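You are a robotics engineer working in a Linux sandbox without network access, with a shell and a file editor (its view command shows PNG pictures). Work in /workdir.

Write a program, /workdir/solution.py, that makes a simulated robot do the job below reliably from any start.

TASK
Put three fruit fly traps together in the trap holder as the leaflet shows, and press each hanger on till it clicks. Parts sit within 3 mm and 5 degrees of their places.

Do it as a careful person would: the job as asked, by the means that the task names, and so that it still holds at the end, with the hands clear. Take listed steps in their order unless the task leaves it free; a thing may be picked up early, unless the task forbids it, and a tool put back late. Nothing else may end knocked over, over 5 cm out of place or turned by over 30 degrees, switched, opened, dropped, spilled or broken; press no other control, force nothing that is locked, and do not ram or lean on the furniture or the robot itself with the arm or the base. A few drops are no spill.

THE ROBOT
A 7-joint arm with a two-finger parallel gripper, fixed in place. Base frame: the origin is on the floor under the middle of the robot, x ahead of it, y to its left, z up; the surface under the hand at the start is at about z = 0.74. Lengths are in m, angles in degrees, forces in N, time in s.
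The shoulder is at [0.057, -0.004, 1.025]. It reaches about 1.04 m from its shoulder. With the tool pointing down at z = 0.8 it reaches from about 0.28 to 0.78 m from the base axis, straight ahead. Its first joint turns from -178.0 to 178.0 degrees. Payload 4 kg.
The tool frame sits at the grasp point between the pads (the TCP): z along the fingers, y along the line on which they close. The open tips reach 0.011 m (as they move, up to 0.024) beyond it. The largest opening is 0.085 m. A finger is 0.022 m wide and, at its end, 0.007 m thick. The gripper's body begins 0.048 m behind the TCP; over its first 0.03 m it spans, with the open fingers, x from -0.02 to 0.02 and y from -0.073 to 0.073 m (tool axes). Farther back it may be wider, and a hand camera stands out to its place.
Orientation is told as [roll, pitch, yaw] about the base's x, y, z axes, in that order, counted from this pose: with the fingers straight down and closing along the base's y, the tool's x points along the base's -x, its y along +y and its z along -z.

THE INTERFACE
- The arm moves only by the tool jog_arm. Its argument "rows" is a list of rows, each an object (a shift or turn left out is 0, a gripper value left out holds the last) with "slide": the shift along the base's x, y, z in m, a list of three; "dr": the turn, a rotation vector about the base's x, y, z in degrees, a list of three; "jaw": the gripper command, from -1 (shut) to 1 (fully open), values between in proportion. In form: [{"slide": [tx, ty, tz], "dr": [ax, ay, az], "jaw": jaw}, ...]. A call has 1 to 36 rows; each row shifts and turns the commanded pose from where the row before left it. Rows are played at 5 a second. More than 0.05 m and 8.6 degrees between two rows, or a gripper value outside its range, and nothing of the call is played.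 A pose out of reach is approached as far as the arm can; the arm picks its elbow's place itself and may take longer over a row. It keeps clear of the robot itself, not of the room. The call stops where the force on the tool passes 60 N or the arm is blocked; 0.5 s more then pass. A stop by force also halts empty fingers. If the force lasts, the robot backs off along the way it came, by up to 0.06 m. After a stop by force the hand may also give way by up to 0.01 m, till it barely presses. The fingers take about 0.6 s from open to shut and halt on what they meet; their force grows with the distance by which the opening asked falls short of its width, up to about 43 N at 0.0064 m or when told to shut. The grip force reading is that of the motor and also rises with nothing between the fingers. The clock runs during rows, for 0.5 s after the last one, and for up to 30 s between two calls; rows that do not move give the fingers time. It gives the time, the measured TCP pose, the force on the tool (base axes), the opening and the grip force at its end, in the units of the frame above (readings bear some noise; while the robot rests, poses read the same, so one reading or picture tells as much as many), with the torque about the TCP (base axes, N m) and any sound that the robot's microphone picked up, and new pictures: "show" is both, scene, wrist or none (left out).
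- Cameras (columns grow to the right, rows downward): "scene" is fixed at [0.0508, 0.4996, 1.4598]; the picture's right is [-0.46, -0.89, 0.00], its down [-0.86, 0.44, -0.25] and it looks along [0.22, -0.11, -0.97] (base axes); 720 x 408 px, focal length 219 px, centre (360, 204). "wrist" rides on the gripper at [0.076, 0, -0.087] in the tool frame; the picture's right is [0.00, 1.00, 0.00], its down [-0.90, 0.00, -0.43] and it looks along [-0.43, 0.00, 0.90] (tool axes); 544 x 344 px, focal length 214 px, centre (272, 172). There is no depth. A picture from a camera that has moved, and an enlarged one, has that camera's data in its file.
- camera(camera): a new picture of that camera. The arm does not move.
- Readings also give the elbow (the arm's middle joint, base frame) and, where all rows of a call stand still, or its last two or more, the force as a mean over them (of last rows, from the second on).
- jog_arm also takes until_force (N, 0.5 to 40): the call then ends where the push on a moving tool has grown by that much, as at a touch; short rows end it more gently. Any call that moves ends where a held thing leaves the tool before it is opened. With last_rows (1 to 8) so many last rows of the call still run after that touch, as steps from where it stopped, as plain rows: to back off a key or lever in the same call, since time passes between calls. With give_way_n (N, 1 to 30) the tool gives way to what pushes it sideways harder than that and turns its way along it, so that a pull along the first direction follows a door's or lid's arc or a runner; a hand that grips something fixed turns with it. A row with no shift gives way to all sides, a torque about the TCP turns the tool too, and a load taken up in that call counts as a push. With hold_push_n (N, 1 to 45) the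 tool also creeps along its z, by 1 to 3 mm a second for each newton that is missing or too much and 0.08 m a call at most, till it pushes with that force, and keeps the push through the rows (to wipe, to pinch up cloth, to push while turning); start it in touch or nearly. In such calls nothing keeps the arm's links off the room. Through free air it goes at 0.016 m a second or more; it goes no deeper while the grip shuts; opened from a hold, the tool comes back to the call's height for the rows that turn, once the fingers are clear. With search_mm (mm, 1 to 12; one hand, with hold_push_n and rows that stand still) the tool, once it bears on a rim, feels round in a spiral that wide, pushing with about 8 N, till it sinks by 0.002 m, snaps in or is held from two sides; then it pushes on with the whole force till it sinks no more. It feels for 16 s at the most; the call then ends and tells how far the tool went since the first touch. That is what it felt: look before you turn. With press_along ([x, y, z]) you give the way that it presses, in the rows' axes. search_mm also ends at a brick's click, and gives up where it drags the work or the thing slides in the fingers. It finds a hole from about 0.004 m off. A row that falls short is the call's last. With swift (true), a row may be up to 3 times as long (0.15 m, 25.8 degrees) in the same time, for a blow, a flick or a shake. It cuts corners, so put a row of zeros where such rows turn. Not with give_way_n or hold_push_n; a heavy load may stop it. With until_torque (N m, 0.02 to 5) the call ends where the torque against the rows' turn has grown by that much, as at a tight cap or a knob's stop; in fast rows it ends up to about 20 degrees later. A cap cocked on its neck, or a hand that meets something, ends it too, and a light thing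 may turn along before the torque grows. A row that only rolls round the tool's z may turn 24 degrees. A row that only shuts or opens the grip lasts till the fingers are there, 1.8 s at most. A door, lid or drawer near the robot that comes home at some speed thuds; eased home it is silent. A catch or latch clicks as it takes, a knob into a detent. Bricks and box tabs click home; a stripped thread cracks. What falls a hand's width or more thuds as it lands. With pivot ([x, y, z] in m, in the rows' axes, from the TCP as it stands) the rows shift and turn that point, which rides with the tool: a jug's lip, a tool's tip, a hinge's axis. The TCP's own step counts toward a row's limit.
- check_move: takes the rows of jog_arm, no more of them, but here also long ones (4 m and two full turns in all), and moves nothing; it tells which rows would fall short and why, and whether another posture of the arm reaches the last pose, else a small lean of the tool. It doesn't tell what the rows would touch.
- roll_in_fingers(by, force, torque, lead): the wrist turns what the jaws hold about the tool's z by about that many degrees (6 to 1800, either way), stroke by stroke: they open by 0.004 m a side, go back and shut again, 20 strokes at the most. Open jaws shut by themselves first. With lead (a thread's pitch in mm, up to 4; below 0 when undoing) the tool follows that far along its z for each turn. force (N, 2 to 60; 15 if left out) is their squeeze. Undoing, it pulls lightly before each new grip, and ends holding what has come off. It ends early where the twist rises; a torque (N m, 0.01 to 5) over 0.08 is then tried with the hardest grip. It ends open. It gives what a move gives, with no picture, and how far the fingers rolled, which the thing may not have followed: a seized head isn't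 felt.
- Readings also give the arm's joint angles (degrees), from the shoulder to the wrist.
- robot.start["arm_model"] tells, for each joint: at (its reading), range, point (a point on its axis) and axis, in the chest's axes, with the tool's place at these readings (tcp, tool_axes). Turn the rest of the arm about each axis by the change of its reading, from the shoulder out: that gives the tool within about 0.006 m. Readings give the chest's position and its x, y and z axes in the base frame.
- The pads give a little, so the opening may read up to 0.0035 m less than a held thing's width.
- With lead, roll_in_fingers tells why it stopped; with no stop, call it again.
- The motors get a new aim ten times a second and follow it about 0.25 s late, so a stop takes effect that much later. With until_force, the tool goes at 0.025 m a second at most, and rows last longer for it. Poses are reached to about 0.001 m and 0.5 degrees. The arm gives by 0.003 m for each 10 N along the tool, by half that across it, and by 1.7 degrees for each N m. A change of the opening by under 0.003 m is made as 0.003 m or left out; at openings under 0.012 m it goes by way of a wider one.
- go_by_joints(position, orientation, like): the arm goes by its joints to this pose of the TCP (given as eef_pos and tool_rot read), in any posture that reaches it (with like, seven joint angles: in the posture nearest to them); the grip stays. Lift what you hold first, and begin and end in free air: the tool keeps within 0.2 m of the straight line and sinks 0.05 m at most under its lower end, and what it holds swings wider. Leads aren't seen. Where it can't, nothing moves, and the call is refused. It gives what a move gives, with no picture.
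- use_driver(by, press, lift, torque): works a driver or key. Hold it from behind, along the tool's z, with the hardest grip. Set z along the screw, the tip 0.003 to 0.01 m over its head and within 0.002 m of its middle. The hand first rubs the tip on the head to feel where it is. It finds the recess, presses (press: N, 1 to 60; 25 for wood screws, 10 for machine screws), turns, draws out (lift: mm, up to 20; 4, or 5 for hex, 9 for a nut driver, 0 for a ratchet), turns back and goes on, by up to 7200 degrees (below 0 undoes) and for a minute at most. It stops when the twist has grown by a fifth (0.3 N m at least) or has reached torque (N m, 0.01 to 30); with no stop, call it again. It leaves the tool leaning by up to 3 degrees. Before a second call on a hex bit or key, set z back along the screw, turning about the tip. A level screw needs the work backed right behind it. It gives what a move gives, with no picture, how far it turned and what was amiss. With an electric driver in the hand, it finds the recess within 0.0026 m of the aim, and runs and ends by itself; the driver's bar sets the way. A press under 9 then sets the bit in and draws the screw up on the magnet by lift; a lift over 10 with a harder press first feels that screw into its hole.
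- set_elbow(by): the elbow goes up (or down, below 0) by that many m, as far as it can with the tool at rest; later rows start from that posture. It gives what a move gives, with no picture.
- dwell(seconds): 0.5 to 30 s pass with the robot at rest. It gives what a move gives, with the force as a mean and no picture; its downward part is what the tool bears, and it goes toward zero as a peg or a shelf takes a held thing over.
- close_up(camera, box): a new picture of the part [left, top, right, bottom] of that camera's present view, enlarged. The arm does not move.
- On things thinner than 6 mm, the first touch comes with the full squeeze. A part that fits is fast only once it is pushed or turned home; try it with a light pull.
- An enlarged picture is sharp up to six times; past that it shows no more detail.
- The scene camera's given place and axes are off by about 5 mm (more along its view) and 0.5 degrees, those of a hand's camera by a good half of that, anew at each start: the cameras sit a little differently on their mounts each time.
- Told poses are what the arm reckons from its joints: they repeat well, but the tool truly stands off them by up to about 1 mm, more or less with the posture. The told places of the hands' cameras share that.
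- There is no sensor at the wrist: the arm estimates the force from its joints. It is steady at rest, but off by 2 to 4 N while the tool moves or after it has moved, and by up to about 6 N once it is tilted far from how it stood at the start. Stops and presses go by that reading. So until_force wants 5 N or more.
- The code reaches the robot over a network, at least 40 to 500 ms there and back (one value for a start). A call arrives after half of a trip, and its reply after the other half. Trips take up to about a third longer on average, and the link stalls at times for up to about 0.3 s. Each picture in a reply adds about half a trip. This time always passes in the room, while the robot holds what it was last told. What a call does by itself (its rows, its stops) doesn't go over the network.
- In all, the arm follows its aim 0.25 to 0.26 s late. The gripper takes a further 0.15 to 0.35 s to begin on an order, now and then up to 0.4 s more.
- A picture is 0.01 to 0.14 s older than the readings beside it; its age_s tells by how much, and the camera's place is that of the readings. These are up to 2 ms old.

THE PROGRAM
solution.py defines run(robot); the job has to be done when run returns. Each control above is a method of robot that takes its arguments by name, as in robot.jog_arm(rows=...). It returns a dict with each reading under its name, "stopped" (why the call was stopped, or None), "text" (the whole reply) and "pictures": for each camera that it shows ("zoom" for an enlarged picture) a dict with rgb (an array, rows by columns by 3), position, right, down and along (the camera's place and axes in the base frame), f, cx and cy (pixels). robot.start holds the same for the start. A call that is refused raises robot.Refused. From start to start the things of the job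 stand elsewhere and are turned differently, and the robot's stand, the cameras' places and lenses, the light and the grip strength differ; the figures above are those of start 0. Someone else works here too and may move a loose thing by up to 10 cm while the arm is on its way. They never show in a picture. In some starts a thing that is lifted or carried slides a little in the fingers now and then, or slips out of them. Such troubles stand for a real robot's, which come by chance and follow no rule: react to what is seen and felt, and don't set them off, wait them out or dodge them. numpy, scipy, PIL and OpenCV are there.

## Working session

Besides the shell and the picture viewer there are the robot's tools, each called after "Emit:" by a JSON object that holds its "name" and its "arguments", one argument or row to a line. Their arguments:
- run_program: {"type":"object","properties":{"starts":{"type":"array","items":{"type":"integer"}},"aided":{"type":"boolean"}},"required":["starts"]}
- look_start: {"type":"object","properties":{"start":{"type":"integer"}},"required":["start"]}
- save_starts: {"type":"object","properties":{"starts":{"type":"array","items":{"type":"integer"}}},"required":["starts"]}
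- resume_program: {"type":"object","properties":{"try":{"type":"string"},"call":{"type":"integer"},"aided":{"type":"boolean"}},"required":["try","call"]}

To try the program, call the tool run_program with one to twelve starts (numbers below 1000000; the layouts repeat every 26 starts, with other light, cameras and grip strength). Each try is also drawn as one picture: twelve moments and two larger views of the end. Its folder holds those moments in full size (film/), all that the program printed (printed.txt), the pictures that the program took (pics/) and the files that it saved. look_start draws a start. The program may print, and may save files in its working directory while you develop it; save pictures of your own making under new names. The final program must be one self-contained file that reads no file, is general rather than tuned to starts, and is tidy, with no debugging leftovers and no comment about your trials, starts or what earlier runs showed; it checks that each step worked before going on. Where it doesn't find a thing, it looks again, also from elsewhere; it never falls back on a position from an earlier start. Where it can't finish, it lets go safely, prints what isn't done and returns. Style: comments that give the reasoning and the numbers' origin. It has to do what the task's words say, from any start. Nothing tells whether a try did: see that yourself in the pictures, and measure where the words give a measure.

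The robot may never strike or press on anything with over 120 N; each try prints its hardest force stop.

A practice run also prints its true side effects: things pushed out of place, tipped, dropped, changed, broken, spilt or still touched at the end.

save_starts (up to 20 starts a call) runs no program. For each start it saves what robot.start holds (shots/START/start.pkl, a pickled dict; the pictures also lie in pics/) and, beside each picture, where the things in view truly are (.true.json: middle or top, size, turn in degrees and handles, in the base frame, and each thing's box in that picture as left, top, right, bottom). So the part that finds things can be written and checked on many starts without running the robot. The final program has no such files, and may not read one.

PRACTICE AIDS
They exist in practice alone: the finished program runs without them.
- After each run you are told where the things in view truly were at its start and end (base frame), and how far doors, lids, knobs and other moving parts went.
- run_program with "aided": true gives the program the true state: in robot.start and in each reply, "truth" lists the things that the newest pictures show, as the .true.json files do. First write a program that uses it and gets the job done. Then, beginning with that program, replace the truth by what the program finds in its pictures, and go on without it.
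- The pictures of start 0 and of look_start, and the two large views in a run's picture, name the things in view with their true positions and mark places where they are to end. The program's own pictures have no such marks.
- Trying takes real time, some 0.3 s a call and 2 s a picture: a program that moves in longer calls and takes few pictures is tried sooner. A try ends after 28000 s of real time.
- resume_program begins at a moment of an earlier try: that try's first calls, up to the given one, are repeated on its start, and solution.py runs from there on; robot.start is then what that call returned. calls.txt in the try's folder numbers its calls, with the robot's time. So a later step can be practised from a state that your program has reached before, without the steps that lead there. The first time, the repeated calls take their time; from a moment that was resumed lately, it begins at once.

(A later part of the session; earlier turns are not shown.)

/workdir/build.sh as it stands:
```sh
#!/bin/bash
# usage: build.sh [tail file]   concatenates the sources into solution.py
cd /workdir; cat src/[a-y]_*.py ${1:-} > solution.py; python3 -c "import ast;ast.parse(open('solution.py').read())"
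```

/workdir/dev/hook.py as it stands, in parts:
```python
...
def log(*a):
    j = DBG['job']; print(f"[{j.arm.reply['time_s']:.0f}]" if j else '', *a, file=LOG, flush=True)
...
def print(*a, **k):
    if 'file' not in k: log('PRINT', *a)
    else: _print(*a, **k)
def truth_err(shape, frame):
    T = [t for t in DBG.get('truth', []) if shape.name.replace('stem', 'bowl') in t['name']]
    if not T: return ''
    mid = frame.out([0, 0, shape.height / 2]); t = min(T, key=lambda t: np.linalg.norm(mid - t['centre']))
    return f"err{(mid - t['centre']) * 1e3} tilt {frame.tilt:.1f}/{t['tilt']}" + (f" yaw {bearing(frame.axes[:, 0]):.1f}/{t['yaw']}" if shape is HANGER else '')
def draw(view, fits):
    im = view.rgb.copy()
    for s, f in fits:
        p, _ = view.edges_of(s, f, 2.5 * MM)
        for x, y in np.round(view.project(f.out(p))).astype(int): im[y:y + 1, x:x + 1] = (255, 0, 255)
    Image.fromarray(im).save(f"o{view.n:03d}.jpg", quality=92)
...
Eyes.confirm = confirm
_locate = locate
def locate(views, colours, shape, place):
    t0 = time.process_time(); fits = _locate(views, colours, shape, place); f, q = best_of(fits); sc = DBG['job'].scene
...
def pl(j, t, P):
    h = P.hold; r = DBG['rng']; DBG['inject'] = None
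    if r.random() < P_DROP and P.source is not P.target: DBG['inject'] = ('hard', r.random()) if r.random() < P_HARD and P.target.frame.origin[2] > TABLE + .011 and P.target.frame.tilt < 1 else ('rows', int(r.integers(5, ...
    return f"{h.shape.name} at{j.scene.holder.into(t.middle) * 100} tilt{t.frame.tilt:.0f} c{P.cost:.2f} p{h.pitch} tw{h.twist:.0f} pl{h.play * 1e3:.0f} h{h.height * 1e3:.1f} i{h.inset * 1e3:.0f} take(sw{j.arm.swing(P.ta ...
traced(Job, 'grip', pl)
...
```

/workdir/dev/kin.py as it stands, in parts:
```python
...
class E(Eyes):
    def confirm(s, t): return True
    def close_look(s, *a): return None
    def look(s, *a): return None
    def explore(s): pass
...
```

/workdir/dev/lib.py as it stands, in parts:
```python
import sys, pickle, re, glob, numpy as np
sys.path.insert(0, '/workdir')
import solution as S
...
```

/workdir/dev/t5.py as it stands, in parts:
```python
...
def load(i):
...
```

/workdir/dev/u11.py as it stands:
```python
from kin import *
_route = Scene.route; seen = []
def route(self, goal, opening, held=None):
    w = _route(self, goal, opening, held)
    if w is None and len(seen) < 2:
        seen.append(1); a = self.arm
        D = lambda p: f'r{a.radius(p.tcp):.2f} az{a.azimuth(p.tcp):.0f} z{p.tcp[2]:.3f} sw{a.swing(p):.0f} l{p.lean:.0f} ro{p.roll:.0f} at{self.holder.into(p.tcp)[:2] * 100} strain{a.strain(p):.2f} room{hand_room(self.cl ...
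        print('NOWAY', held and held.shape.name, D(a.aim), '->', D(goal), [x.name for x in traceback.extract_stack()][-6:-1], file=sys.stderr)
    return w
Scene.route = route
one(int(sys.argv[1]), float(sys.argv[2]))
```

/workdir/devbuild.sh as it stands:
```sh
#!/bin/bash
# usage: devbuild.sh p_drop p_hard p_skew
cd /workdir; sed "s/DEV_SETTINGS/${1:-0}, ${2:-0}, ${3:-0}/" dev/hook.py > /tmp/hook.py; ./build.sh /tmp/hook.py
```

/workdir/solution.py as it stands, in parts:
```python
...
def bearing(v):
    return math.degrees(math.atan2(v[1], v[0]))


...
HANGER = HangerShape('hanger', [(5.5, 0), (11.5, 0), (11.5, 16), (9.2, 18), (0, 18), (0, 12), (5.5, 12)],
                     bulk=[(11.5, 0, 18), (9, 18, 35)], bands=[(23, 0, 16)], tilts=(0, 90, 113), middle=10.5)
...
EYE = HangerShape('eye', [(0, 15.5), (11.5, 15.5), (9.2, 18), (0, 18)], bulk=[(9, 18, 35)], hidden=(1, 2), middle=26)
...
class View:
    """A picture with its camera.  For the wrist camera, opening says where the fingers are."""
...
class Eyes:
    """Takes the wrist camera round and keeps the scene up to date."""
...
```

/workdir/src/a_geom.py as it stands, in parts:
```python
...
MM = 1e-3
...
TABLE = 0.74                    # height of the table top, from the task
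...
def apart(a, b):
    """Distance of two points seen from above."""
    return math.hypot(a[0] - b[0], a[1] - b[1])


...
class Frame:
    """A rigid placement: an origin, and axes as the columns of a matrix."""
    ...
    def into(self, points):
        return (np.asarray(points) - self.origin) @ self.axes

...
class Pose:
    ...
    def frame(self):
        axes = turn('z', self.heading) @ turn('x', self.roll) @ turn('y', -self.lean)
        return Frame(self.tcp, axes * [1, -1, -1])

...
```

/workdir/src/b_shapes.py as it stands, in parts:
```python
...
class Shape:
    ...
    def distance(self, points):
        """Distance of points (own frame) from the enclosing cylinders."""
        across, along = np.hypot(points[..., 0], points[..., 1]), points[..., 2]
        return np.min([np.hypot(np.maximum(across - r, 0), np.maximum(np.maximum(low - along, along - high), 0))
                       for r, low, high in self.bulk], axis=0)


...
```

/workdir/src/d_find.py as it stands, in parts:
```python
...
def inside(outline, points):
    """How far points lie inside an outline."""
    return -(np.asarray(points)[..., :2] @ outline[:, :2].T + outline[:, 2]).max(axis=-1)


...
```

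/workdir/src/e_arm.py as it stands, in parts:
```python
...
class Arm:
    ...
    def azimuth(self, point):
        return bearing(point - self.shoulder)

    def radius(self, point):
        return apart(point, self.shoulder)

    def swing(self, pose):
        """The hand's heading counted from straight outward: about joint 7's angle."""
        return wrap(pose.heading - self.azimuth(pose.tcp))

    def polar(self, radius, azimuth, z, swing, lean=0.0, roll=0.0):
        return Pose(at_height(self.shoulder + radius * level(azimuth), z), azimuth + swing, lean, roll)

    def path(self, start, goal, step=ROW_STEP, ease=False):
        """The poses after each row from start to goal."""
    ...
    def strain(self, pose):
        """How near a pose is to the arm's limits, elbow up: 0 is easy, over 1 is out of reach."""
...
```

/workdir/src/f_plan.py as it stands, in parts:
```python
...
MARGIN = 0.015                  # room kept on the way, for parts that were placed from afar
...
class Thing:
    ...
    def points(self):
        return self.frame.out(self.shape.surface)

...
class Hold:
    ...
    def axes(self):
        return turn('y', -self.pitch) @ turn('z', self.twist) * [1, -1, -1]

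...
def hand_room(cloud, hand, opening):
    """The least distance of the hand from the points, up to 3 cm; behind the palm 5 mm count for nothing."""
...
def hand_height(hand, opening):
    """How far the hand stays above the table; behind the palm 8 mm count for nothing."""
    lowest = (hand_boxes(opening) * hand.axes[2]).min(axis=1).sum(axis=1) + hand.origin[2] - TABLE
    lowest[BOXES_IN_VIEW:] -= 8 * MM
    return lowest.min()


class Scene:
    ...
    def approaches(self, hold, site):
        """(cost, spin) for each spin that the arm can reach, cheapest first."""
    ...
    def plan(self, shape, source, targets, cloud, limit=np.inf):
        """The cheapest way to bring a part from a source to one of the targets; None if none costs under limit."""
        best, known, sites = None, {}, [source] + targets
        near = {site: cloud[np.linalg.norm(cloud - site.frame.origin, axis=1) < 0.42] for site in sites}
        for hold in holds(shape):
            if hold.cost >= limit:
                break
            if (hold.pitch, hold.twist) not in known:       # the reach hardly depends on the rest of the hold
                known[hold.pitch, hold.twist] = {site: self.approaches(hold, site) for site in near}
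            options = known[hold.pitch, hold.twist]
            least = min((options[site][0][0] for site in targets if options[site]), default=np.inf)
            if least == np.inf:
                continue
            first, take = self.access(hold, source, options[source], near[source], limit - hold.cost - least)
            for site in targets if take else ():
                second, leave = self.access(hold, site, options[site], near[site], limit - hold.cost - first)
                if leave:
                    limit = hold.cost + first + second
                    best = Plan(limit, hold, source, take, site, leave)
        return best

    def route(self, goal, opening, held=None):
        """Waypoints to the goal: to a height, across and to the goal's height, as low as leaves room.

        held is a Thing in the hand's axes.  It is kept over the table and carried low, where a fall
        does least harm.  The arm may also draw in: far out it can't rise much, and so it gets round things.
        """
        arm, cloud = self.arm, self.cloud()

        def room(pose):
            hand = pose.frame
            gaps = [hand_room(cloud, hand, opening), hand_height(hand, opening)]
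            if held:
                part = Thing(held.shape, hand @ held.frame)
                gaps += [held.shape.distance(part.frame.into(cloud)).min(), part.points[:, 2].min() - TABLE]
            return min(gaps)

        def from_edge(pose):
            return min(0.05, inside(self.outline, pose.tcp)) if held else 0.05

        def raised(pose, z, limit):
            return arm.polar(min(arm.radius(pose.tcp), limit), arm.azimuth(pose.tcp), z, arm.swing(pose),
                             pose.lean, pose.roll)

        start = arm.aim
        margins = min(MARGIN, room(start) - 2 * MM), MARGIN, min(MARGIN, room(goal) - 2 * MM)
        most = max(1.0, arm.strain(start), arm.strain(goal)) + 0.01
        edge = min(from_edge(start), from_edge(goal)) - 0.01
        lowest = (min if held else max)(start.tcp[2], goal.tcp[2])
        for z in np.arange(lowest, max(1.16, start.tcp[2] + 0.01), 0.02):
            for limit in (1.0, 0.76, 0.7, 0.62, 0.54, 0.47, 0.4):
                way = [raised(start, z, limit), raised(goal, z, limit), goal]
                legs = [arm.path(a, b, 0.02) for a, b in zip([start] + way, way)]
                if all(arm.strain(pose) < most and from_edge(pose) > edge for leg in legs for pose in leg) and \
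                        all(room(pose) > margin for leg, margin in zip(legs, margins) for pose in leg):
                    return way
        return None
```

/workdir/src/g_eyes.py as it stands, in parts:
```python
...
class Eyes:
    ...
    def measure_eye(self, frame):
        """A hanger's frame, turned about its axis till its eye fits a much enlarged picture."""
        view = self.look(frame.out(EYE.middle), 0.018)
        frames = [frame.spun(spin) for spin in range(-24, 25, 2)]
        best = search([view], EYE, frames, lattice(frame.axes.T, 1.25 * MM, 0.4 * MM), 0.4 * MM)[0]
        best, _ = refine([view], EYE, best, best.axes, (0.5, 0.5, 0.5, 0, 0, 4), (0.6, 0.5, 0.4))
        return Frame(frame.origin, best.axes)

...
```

```bash
cd /workdir && python3 - <<'E'
def sub(path, old, new):
    s = open(path).read(); assert s.count(old) == 1, (path, old, s.count(old)); open(path, 'w').write(s.replace(old, new))
sub('src/f_plan.py', """            if (hold.pitch, hold.twist) not in known:       # the reach hardly depends on the rest of the hold
                known[hold.pitch, hold.twist] = {site: self.approaches(hold, site) for site in near}
            options = known[hold.pitch, hold.twist]
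""", """            kind = hold.band, hold.pitch, hold.twist        # the reach hardly depends on the rest of the hold
            if kind not in known:
                known[kind] = {site: self.approaches(hold, site) for site in near}
            options = known[kind]
""")
sub('dev/kin.py', "    def confirm(s, t): return True\n", "    def confirm(s, t): return True\n    def measure_eye(s, f): return f\n")
E
./build.sh; cd dev; export OMP_NUM_THREADS=1
( for a in "30 1 0" "22 1 0" "35 1 0"; do timeout 280 python3 kin.py $a | grep -vE '^(bowl|cage|plug|dome|hanger).* p-?[0-3]?0 tw0.0 pl14' ; done > /tmp/k1.txt 2>&1 ) &
( for a in "109 1 .15" "119 1 .15" "120 1 .15"; do timeout 280 python3 kin.py $a | grep -vE '^(bowl|cage|plug|dome|hanger).* p-?[0-3]?0 tw0.0 pl14'; done > /tmp/k2.txt 2>&1 ) &
wait; cut -c1-330 /tmp/k1.txt /tmp/k2.txt
```

```text
30 OK grips 21 mishaps 0 maxcost 1.8 t623 cpu147 strain0.87  
hanger at[11.65  8.98] tilt90 hd2 c1.16 p90 tw90 pl14 h17.5 i4 take(sw9 l15 r0) leave(sw-50 l-15) to[ 38.   -16.95   1.15] tilt90
hanger at[ 38. -18.] tilt90 hd-90 c1.54 p-40 tw0.0 pl14 h6.5 i2 take(sw39 l50 r0) leave(sw50 l-40) to[ 32.  -22.    0.4] tilt0
hanger at[  7.06 -10.55] tilt90 hd-158 c1.76 p-40 tw0.0 pl14 h6.5 i2 take(sw-66 l50 r0) leave(sw-47 l-40) to[ 12.  -22.    0.4] tilt0
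hanger at[2.45 7.03] tilt90 hd60 c1.78 p90 tw0.0 pl14 h12.5 i5 take(sw-32 l0 r0) leave(sw-93 l0) to[  0.95 -16.     1.15] tilt90
hanger at[  2. -16.] tilt90 hd-0 c1.65 p50 tw0.0 pl14 h7.5 i2 take(sw-92 l-40 r0) leave(sw-50 l50) to[  2.  -16.    0.4] tilt0
22 FAIL grips 21 mishaps 8 maxcost 1.6 t560 cpu47 strain0.86  Looking again, since no free way was found. | Looking again, since no free way was found. | Looking again, since no free way was found. | Looking again, since no free way was found. | Looking again, since no free way was found. | Looking again, since no free way was f
    left [('dome', [-43.9, 2.5], 0, 45, 0.79), ('cage', [-20.1, -9.5], 0, 45, 0.56), ('plug', [28.8, -14.1], 0, 45, 0.52), ('hanger', [-4.0, 9.6], 90, -31, 0.7), ('bowl', [28.3, 20.0], 0, 80, 0.84)] leaflet [ 1.  17.5]
hanger at[42.06 -5.97] tilt90 hd-95 c1.58 p-40 tw0.0 pl14 h6.5 i2 take(sw31 l50 r0) leave(sw70 l-40) to[ 42.  -18.    0.4] tilt0
hanger at[-13.2 -15. ] tilt90 hd60 c0.44 p90 tw0.0 pl14 h6.5 i9 take(sw-51 l0 r0) leave(sw72 l0) to[ -8.95 -18.     1.15] tilt90
hanger at[-10. -18.] tilt90 hd180 c1.60 p50 tw0.0 pl14 h7.5 i2 take(sw70 l-40 r0) leave(sw50 l50) to[ -4.  -22.    0.4] tilt0
35 FAIL grips 13 mishaps 8 maxcost 2.0 t389 cpu17 strain0.86  Looking again, since no free way was found. | Looking again, since no further bowl was found. | Looking again, since no further bowl was found. | Looking again, since no further bowl was found. | Looking again, since no further bowl was found. | Looking again, since n
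    left [('dome', [31.6, 1.9], 0, 45, 0.68), ('cage', [8.6, -22.8], 0, 45, 0.38), ('plug', [-44.8, -15.8], 0, 45, 0.66), ('hanger', [-15.9, -15.5], 90, -13, 0.49)] leaflet [ 4.  13.5]
hanger at[8.22 9.45] tilt90 hd-105 c2.00 p-50 tw0.0 pl14 h10.5 i2 take(sw-13 l40 r0) leave(sw61 l-50) to[ -6.  -14.    0.4] tilt0
bowl at[30.74 19.79] tilt0 hd45 c1.19 p40 tw0.0 pl14 h110.5 i2 take(sw5 l40 r0) leave(sw8 l40) to[12.5 -0.   1.2] tilt0
hanger at[  2.28 -21.01] tilt90 hd177 c1.65 p-40 tw0.0 pl14 h6.5 i2 take(sw-98 l50 r0) leave(sw-53 l-40) to[ 32.  -22.    0.4] tilt0
109 OK grips 19 mishaps 0 maxcost 2.4 t585 cpu30 strain0.95  
dome at[-35.61 -15.97] tilt127 hd161 c2.41 p110 tw0.0 pl14 h19.5 i4 take(sw22 l-17 r0) leave(sw132 l20) to[-36.   -13.12   4.1 ] tilt90
dome at[-36. -16.] tilt90 hd-90 c1.42 p-40 tw0.0 pl14 h66.5 i2 take(sw-53 l50 r0) leave(sw-57 l-40) to[-10. -20.   0.] tilt0
hanger at[-18.55  -9.42] tilt90 hd-110 c1.57 p-40 tw0.0 pl14 h6.5 i2 take(sw-53 l50 r0) leave(sw-5 l-40) to[-14.  -22.    0.4] tilt0
hanger at[ 18.87 -21.85] tilt90 hd-156 c1.83 p-40 tw0.0 pl14 h6.5 i2 take(sw-52 l50 r0) leave(sw-54 l-40) to[ 24.  -14.    0.4] tilt0
119 OK grips 24 mishaps 1 maxcost 3.4 t710 cpu88 strain0.75  Looking again, since no free way was found. | All three traps are together, and each hanger has clicked.
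dome at[  1.08 -11.34] tilt127 hd99 c2.92 p140 tw0.0 pl14 h27.5 i2 take(sw35 l3 r-34) leave(sw99 l50) to[-25.96  -9.96   4.1 ] tilt90
cage at[ 13.01 -25.28] tilt90 hd175 c1.51 p40 tw0.0 pl14 h10.5 i2 take(sw99 l-50 r0) leave(sw52 l40) to[ 46. -22.   0.] tilt0
dome at[-28. -12.] tilt90 hd-135 c1.53 p40 tw0.0 pl14 h67.5 i2 take(sw92 l-50 r0) leave(sw52 l40) to[-34.  -8.   0.] tilt0
dome at[-3.03 10.58] tilt90 hd35 c3.36 p-70 tw0.0 pl14 h72.5 i4 take(sw123 l20 r-30) leave(sw78 l-70) to[ -2. -16.   0.] tilt0
hanger at[-12.66 -24.7 ] tilt90 hd158 c1.56 p50 tw0.0 pl14 h7.5 i2 take(sw38 l-40 r0) leave(sw41 l50) to[-24.  -16.    0.4] tilt0
hanger at[ 23.92 -18.04] tilt90 hd54 c1.58 p50 tw0.0 pl14 h7.5 i2 take(sw-8 l-40 r0) leave(sw-39 l50) to[ 34.  -16.    0.4] tilt0
hanger at[39.72  2.63] tilt90 hd38 c0.44 p90 tw0.0 pl14 h6.5 i9 take(sw-21 l0 r0) leave(sw-106 l0) to[35.26  0.74  1.15] tilt90
hanger at[36.  0.] tilt90 hd-45 c1.68 p50 tw0.0 pl14 h7.5 i2 take(sw-104 l-40 r0) leave(sw-49 l50) to[ 46.  -10.    0.4] tilt0
120 OK grips 24 mishaps 1 maxcost 1.7 t692 cpu155 strain0.74  Looking again, since no free way was found. | All three traps are together, and each hanger has clicked.
dome at[ 11.06 -12.33] tilt127 hd114 c1.23 p90 tw0.0 pl14 h19.5 i9 take(sw40 l-37 r0) leave(sw104 l0) to[ 10.88 -16.     4.1 ] tilt90
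dome at[  8. -16.] tilt90 hd-180 c1.54 p40 tw0.0 pl14 h67.5 i2 take(sw94 l-50 r0) leave(sw54 l40) to[ 26. -20.   0.] tilt0
hanger at[ -5.07 -15.59] tilt90 hd56 c0.41 p90 tw0.0 pl14 h6.5 i9 take(sw-40 l0 r0) leave(sw-98 l0) to[ -7.05 -16.     1.15] tilt90
hanger at[ -6. -16.] tilt90 hd0 c1.66 p50 tw0.0 pl14 h7.5 i2 take(sw-96 l-40 r0) leave(sw-50 l50) to[-22.  -22.    0.4] tilt0
hanger at[21.05  5.07] tilt90 hd75 c1.17 p90 tw-90 pl14 h17.5 i5 take(sw-85 l-15 r0) leave(sw73 l-15) to[30.74  0.74  1.15] tilt90
hanger at[30.  0.] tilt90 hd-135 c1.72 p-40 tw0.0 pl14 h6.5 i2 take(sw-16 l50 r0) leave(sw-42 l-40) to[ 24.  -16.    0.4] tilt0
hanger at[2.35 8.26] tilt90 hd-71 c1.21 p-90 tw0.0 pl14 h8.5 i5 take(sw21 l0 r0) leave(sw49 l0) to[  1.26 -15.26   1.15] tilt90
hanger at[  2. -16.] tilt90 hd-45 c1.55 p-40 tw0.0 pl14 h6.5 i2 take(sw50 l50 r0) leave(sw55 l-40) to[-12.  -20.    0.4] tilt0
```

```bash
cd /workdir/dev; export OMP_NUM_THREADS=1; (timeout 250 python3 u11.py 22 0 2>&1 | grep NOWAY; timeout 250 python3 u11.py 119 .15 2>&1 | grep NOWAY) > /tmp/k1.txt & (timeout 200 python3 u11.py 35 0 2>&1 | grep NOWAY; timeout 300 python3 u11.py 120 .15 2>&1 | grep NOWAY) > /tmp/k2.txt; wait; cat /tmp/k1.txt /tmp/k2.txt
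python3 - <<'E'
from lib import *
L = pickle.load(open('/workdir/dev/layouts.pkl', 'rb'))
for k,d in L.items():
    H=Frame(*d['holder']); lf=H.into(d['leaflet'][0])[:2]*100
    far=[(n,(H.into(f[0])[:2]*100).round().tolist(), round(apart(f[0],[.057,0]),2)) for n,f in d['loose'] if H.into(f[0])[1]>.09]
    print(k,'r%.2f'%apart(H.origin,[.057,0]),'leaflet',lf,far)
E
```

```text
NOWAY bowl r0.83 az28 z0.894 sw9 l30 ro0 at[28.25 19.27] strain0.02 room30 edge0.202 -> r0.60 az37 z0.909 sw8 l30 ro0 at[12.5  -0.71] strain0.00 room30 edge0.283 ['persist', 'build', 'add', 'fit', 'travel']
NOWAY bowl r0.83 az28 z0.894 sw9 l30 ro0 at[28.25 19.27] strain0.02 room30 edge0.202 -> r0.60 az37 z0.909 sw8 l30 ro0 at[12.5  -0.71] strain0.00 room30 edge0.283 ['persist', 'build', 'add', 'fit', 'travel']
NOWAY None r0.40 az9 z1.078 sw171 l-0 ro-0 at[ 28.19 -22.69] strain1.28 room30 edge0.063 -> r0.47 az50 z0.838 sw4 l-37 ro0 at[ 0.6  -8.31] strain0.05 room27 edge0.207 ['persist', 'make_room', 'shift', 'take', 'travel']
NOWAY bowl r0.83 az27 z0.893 sw5 l40 ro0 at[30.4  18.35] strain0.00 room30 edge0.211 -> r0.59 az37 z0.908 sw8 l40 ro0 at[12.5  -1.48] strain0.00 room30 edge0.275 ['persist', 'build', 'add', 'fit', 'travel']
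NOWAY bowl r0.83 az27 z0.893 sw5 l40 ro0 at[30.4  18.35] strain0.00 room30 edge0.211 -> r0.83 az27 z0.908 sw5 l40 ro0 at[30.39 18.35] strain0.00 room30 edge0.212 ['do', 'persist', 'free_hand', 'set_down', 'travel']
NOWAY None r0.40 az9 z1.078 sw171 l-0 ro-0 at[ 23.21 -22.63] strain1.28 room30 edge0.064 -> r0.51 az36 z0.818 sw33 l-37 ro0 at[ 7.72 -4.78] strain0.00 room26 edge0.242 ['persist', 'make_room', 'shift', 'take', 'travel']
016_start1 r0.60 leaflet [ 5.  18.5] [('bowl', [-39.0, 13.0], 0.83), ('cage', [6.0, 11.0], 0.71)]
016_start2 r0.60 leaflet [ 4.  13.5] [('bowl', [-28.0, 17.0], 0.83), ('hanger', [10.0, 10.0], 0.7)]
016_start3 r0.66 leaflet [ 7.5 15.5] []
016_start4 r0.55 leaflet [ 9.5 15.5] [('bowl', [-38.0, 19.0], 0.83)]
016_start5 r0.55 leaflet [-5.5 18. ] [('cage', [16.0, 10.0], 0.66)]
016_start7 r0.55 leaflet [ 8.5 15. ] [('hanger', [-2.0, 11.0], 0.66)]
016_start8 r0.56 leaflet [ 4.  17.5] [('bowl', [-30.0, 16.0], 0.81)]
016_start9 r0.60 leaflet [-1. 18.] [('plug', [-6.0, 10.0], 0.71), ('hanger', [8.0, 10.0], 0.7)]
016_start10 r0.49 leaflet [ 4.5 18. ] [('bowl', [-30.0, 16.0], 0.69), ('plug', [-19.0, 13.0], 0.63), ('cage', [-2.0, 12.0], 0.61), ('cage', [-12.0, 10.0], 0.59), ('hanger', [36.0, 13.0], 0.74)]
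016_start11 r0.60 leaflet [ 1.  17.5] [('cage', [-7.0, 13.0], 0.73), ('plug', [10.0, 10.0], 0.7), ('hanger', [0.0, 10.0], 0.7)]
016_start12 r0.49 leaflet [-6.5 18. ] [('cage', [-34.0, 11.0], 0.63), ('dome', [25.0, 14.0], 0.71), ('plug', [-14.0, 13.0], 0.61), ('hanger', [-4.0, 13.0], 0.62)]
016_start26 r0.61 leaflet [-2.  18.5] [('cage', [1.0, 12.0], 0.73), ('dome', [12.0, 11.0], 0.71), ('plug', [-16.0, 13.0], 0.77)]
```

```bash
cd /workdir && python3 - <<'E'
F='src/f_plan.py'; s=open(F).read()
a=s.index("    def route(self, goal")
s=s[:a]+'''    def route(self, goal, opening, held=None):
        """Waypoints to the goal: to a height, across and to the goal's height, as low as leaves room.

        held is a Thing in the hand's axes.  It is kept over the table and carried low, where a fall
        does least harm.  The arm may also draw in, since far out it can't rise much, or step aside.
        """
        arm, cloud, start = self.arm, self.cloud(), self.arm.aim

        def room(pose):
            hand = pose.frame
            gaps = [hand_room(cloud, hand, opening), hand_height(hand, opening)]
            if held:
                part = Thing(held.shape, hand @ held.frame)
                gaps += [held.shape.distance(part.frame.into(cloud)).min(), part.points[:, 2].min() - TABLE]
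            return min(gaps)

        def from_edge(pose):
            return min(0.05, inside(self.outline, pose.tcp)) if held else 0.05

        def raised(pose, z, limit, aside):
            return arm.polar(min(arm.radius(pose.tcp), limit), arm.azimuth(pose.tcp) + aside, z, arm.swing(pose),
                             pose.lean, pose.roll)

        def margin(pose, leg):
            """Close to either end there need be no more room than at that end."""
            away = [0.0 if leg == own else 0.2 * np.linalg.norm(pose.tcp - end.tcp)
                    for own, end in ((0, start), (2, goal))]
            return min(MARGIN, *(at_ends + away))

        at_ends = np.array([room(start), room(goal)]) - 2 * MM
        most = max(1.0, arm.strain(start), arm.strain(goal)) + 0.01
        edge = min(from_edge(start), from_edge(goal)) - 0.01
        low, high = sorted((start.tcp[2], goal.tcp[2]))
        heights = np.arange(low if held else high, max(1.16, high + 0.01), 0.02)
        heights = heights if held else np.r_[heights, np.arange(high - 0.03, low, -0.03)]
        asides = [(0, 0), (5, 0), (-5, 0), (0, 5), (0, -5), (12, 0), (-12, 0)]
        for (first, last), z, limit in itertools.product(asides, heights, (1.0, 0.76, 0.7, 0.62, 0.54, 0.47, 0.4)):
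            way = [raised(start, z, limit, first), raised(goal, z, limit, last), goal]
            poses = [(pose, leg) for leg, ends in enumerate(zip([start] + way, way)) for pose in arm.path(*ends, 0.02)]
            if all(arm.strain(pose) < most and from_edge(pose) > edge for pose, _ in poses) and \\
                    all(room(pose) > margin(pose, leg) for pose, leg in poses):
                return way
        return None
'''
open(F,'w').write(s)
E
./build.sh; cd dev; export OMP_NUM_THREADS=1
( for a in "22 1 0" "35 1 0" "119 1 .15"; do timeout 280 python3 kin.py $a | head -2 ; done > /tmp/k1.txt 2>&1 ) &
( for a in  "120 1 .15" "36 2 0"; do timeout 280 python3 kin.py $a | head -2; done > /tmp/k2.txt 2>&1 ) &
wait; cut -c1-330 /tmp/k1.txt /tmp/k2.txt
```

```text
22 OK grips 20 mishaps 0 maxcost 1.6 t588 cpu62 strain0.60  
bowl at[24.49  0.01] tilt0 hd45 c0.05 p0 tw0.0 pl14 h104.5 i0 take(sw58 l0 r0) leave(sw44 l0) to[-12.5   0.    1.2] tilt0
35 OK grips 18 mishaps 0 maxcost 2.0 t536 cpu21 strain0.86  
hanger at[8.22 9.45] tilt90 hd-105 c2.00 p-50 tw0.0 pl14 h10.5 i2 take(sw-13 l40 r0) leave(sw61 l-50) to[ -6.  -14.    0.4] tilt0
119 OK grips 24 mishaps 0 maxcost 3.4 t708 cpu78 strain0.76  
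dome at[  1.08 -11.34] tilt127 hd99 c1.23 p90 tw0.0 pl14 h19.5 i9 take(sw5 l-37 r0) leave(sw99 l0) to[-25.96  -9.96   4.1 ] tilt90
120 OK grips 24 mishaps 0 maxcost 1.7 t691 cpu135 strain0.74  
dome at[ 11.06 -12.33] tilt127 hd114 c0.68 p90 tw0.0 pl14 h72.5 i5 take(sw36 l-37 r0) leave(sw96 l0) to[ 10.88 -16.     4.1 ] tilt90
36 OK grips 19 mishaps 0 maxcost 2.6 t555 cpu46 strain0.70  
37 OK grips 19 mishaps 0 maxcost 1.6 t568 cpu30 strain0.89  
```

```bash
cd /workdir && python3 - <<'E'
p='dev/hook.py'; s=open(p).read()
s=s.replace("_locate = locate\n", """_measure_eye = Eyes.measure_eye
def measure_eye(self, frame):
    f = _measure_eye(self, frame); view = View(*DBG['views'][-1][:3]); DBG['views'].pop(); DBG['n'] -= 1; view.n -= 1
    log(f'  v{view.n} EYE before {bearing(frame.axes[:, 0]):.1f}', truth_err(HANGER, f)); draw(view, [(EYE, f)]); return f
Eyes.measure_eye = measure_eye
_locate = locate
""")
s=s.replace("c{P.cost:.2f} p{h.pitch}", "c{P.cost:.2f} b{h.band} p{h.pitch}")
open(p,'w').write(s)
E
./build.sh; mkdir -p /tmp/kin && cp solution.py /tmp/kin/solution.py && cp dev/kin.py /tmp/kin/ && sed "s#sys.path.insert(0, '/workdir')#sys.path.insert(0, '/tmp/kin')#" dev/lib.py > /tmp/kin/lib.py
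cd /tmp/kin && (OMP_NUM_THREADS=1 nohup nice python3 kin.py 200 30 .12 > /tmp/kin/a.txt 2>&1 &) ; cd /workdir; ./devbuild.sh 0.1 0.5 0.12
```

```text
(no output)
```

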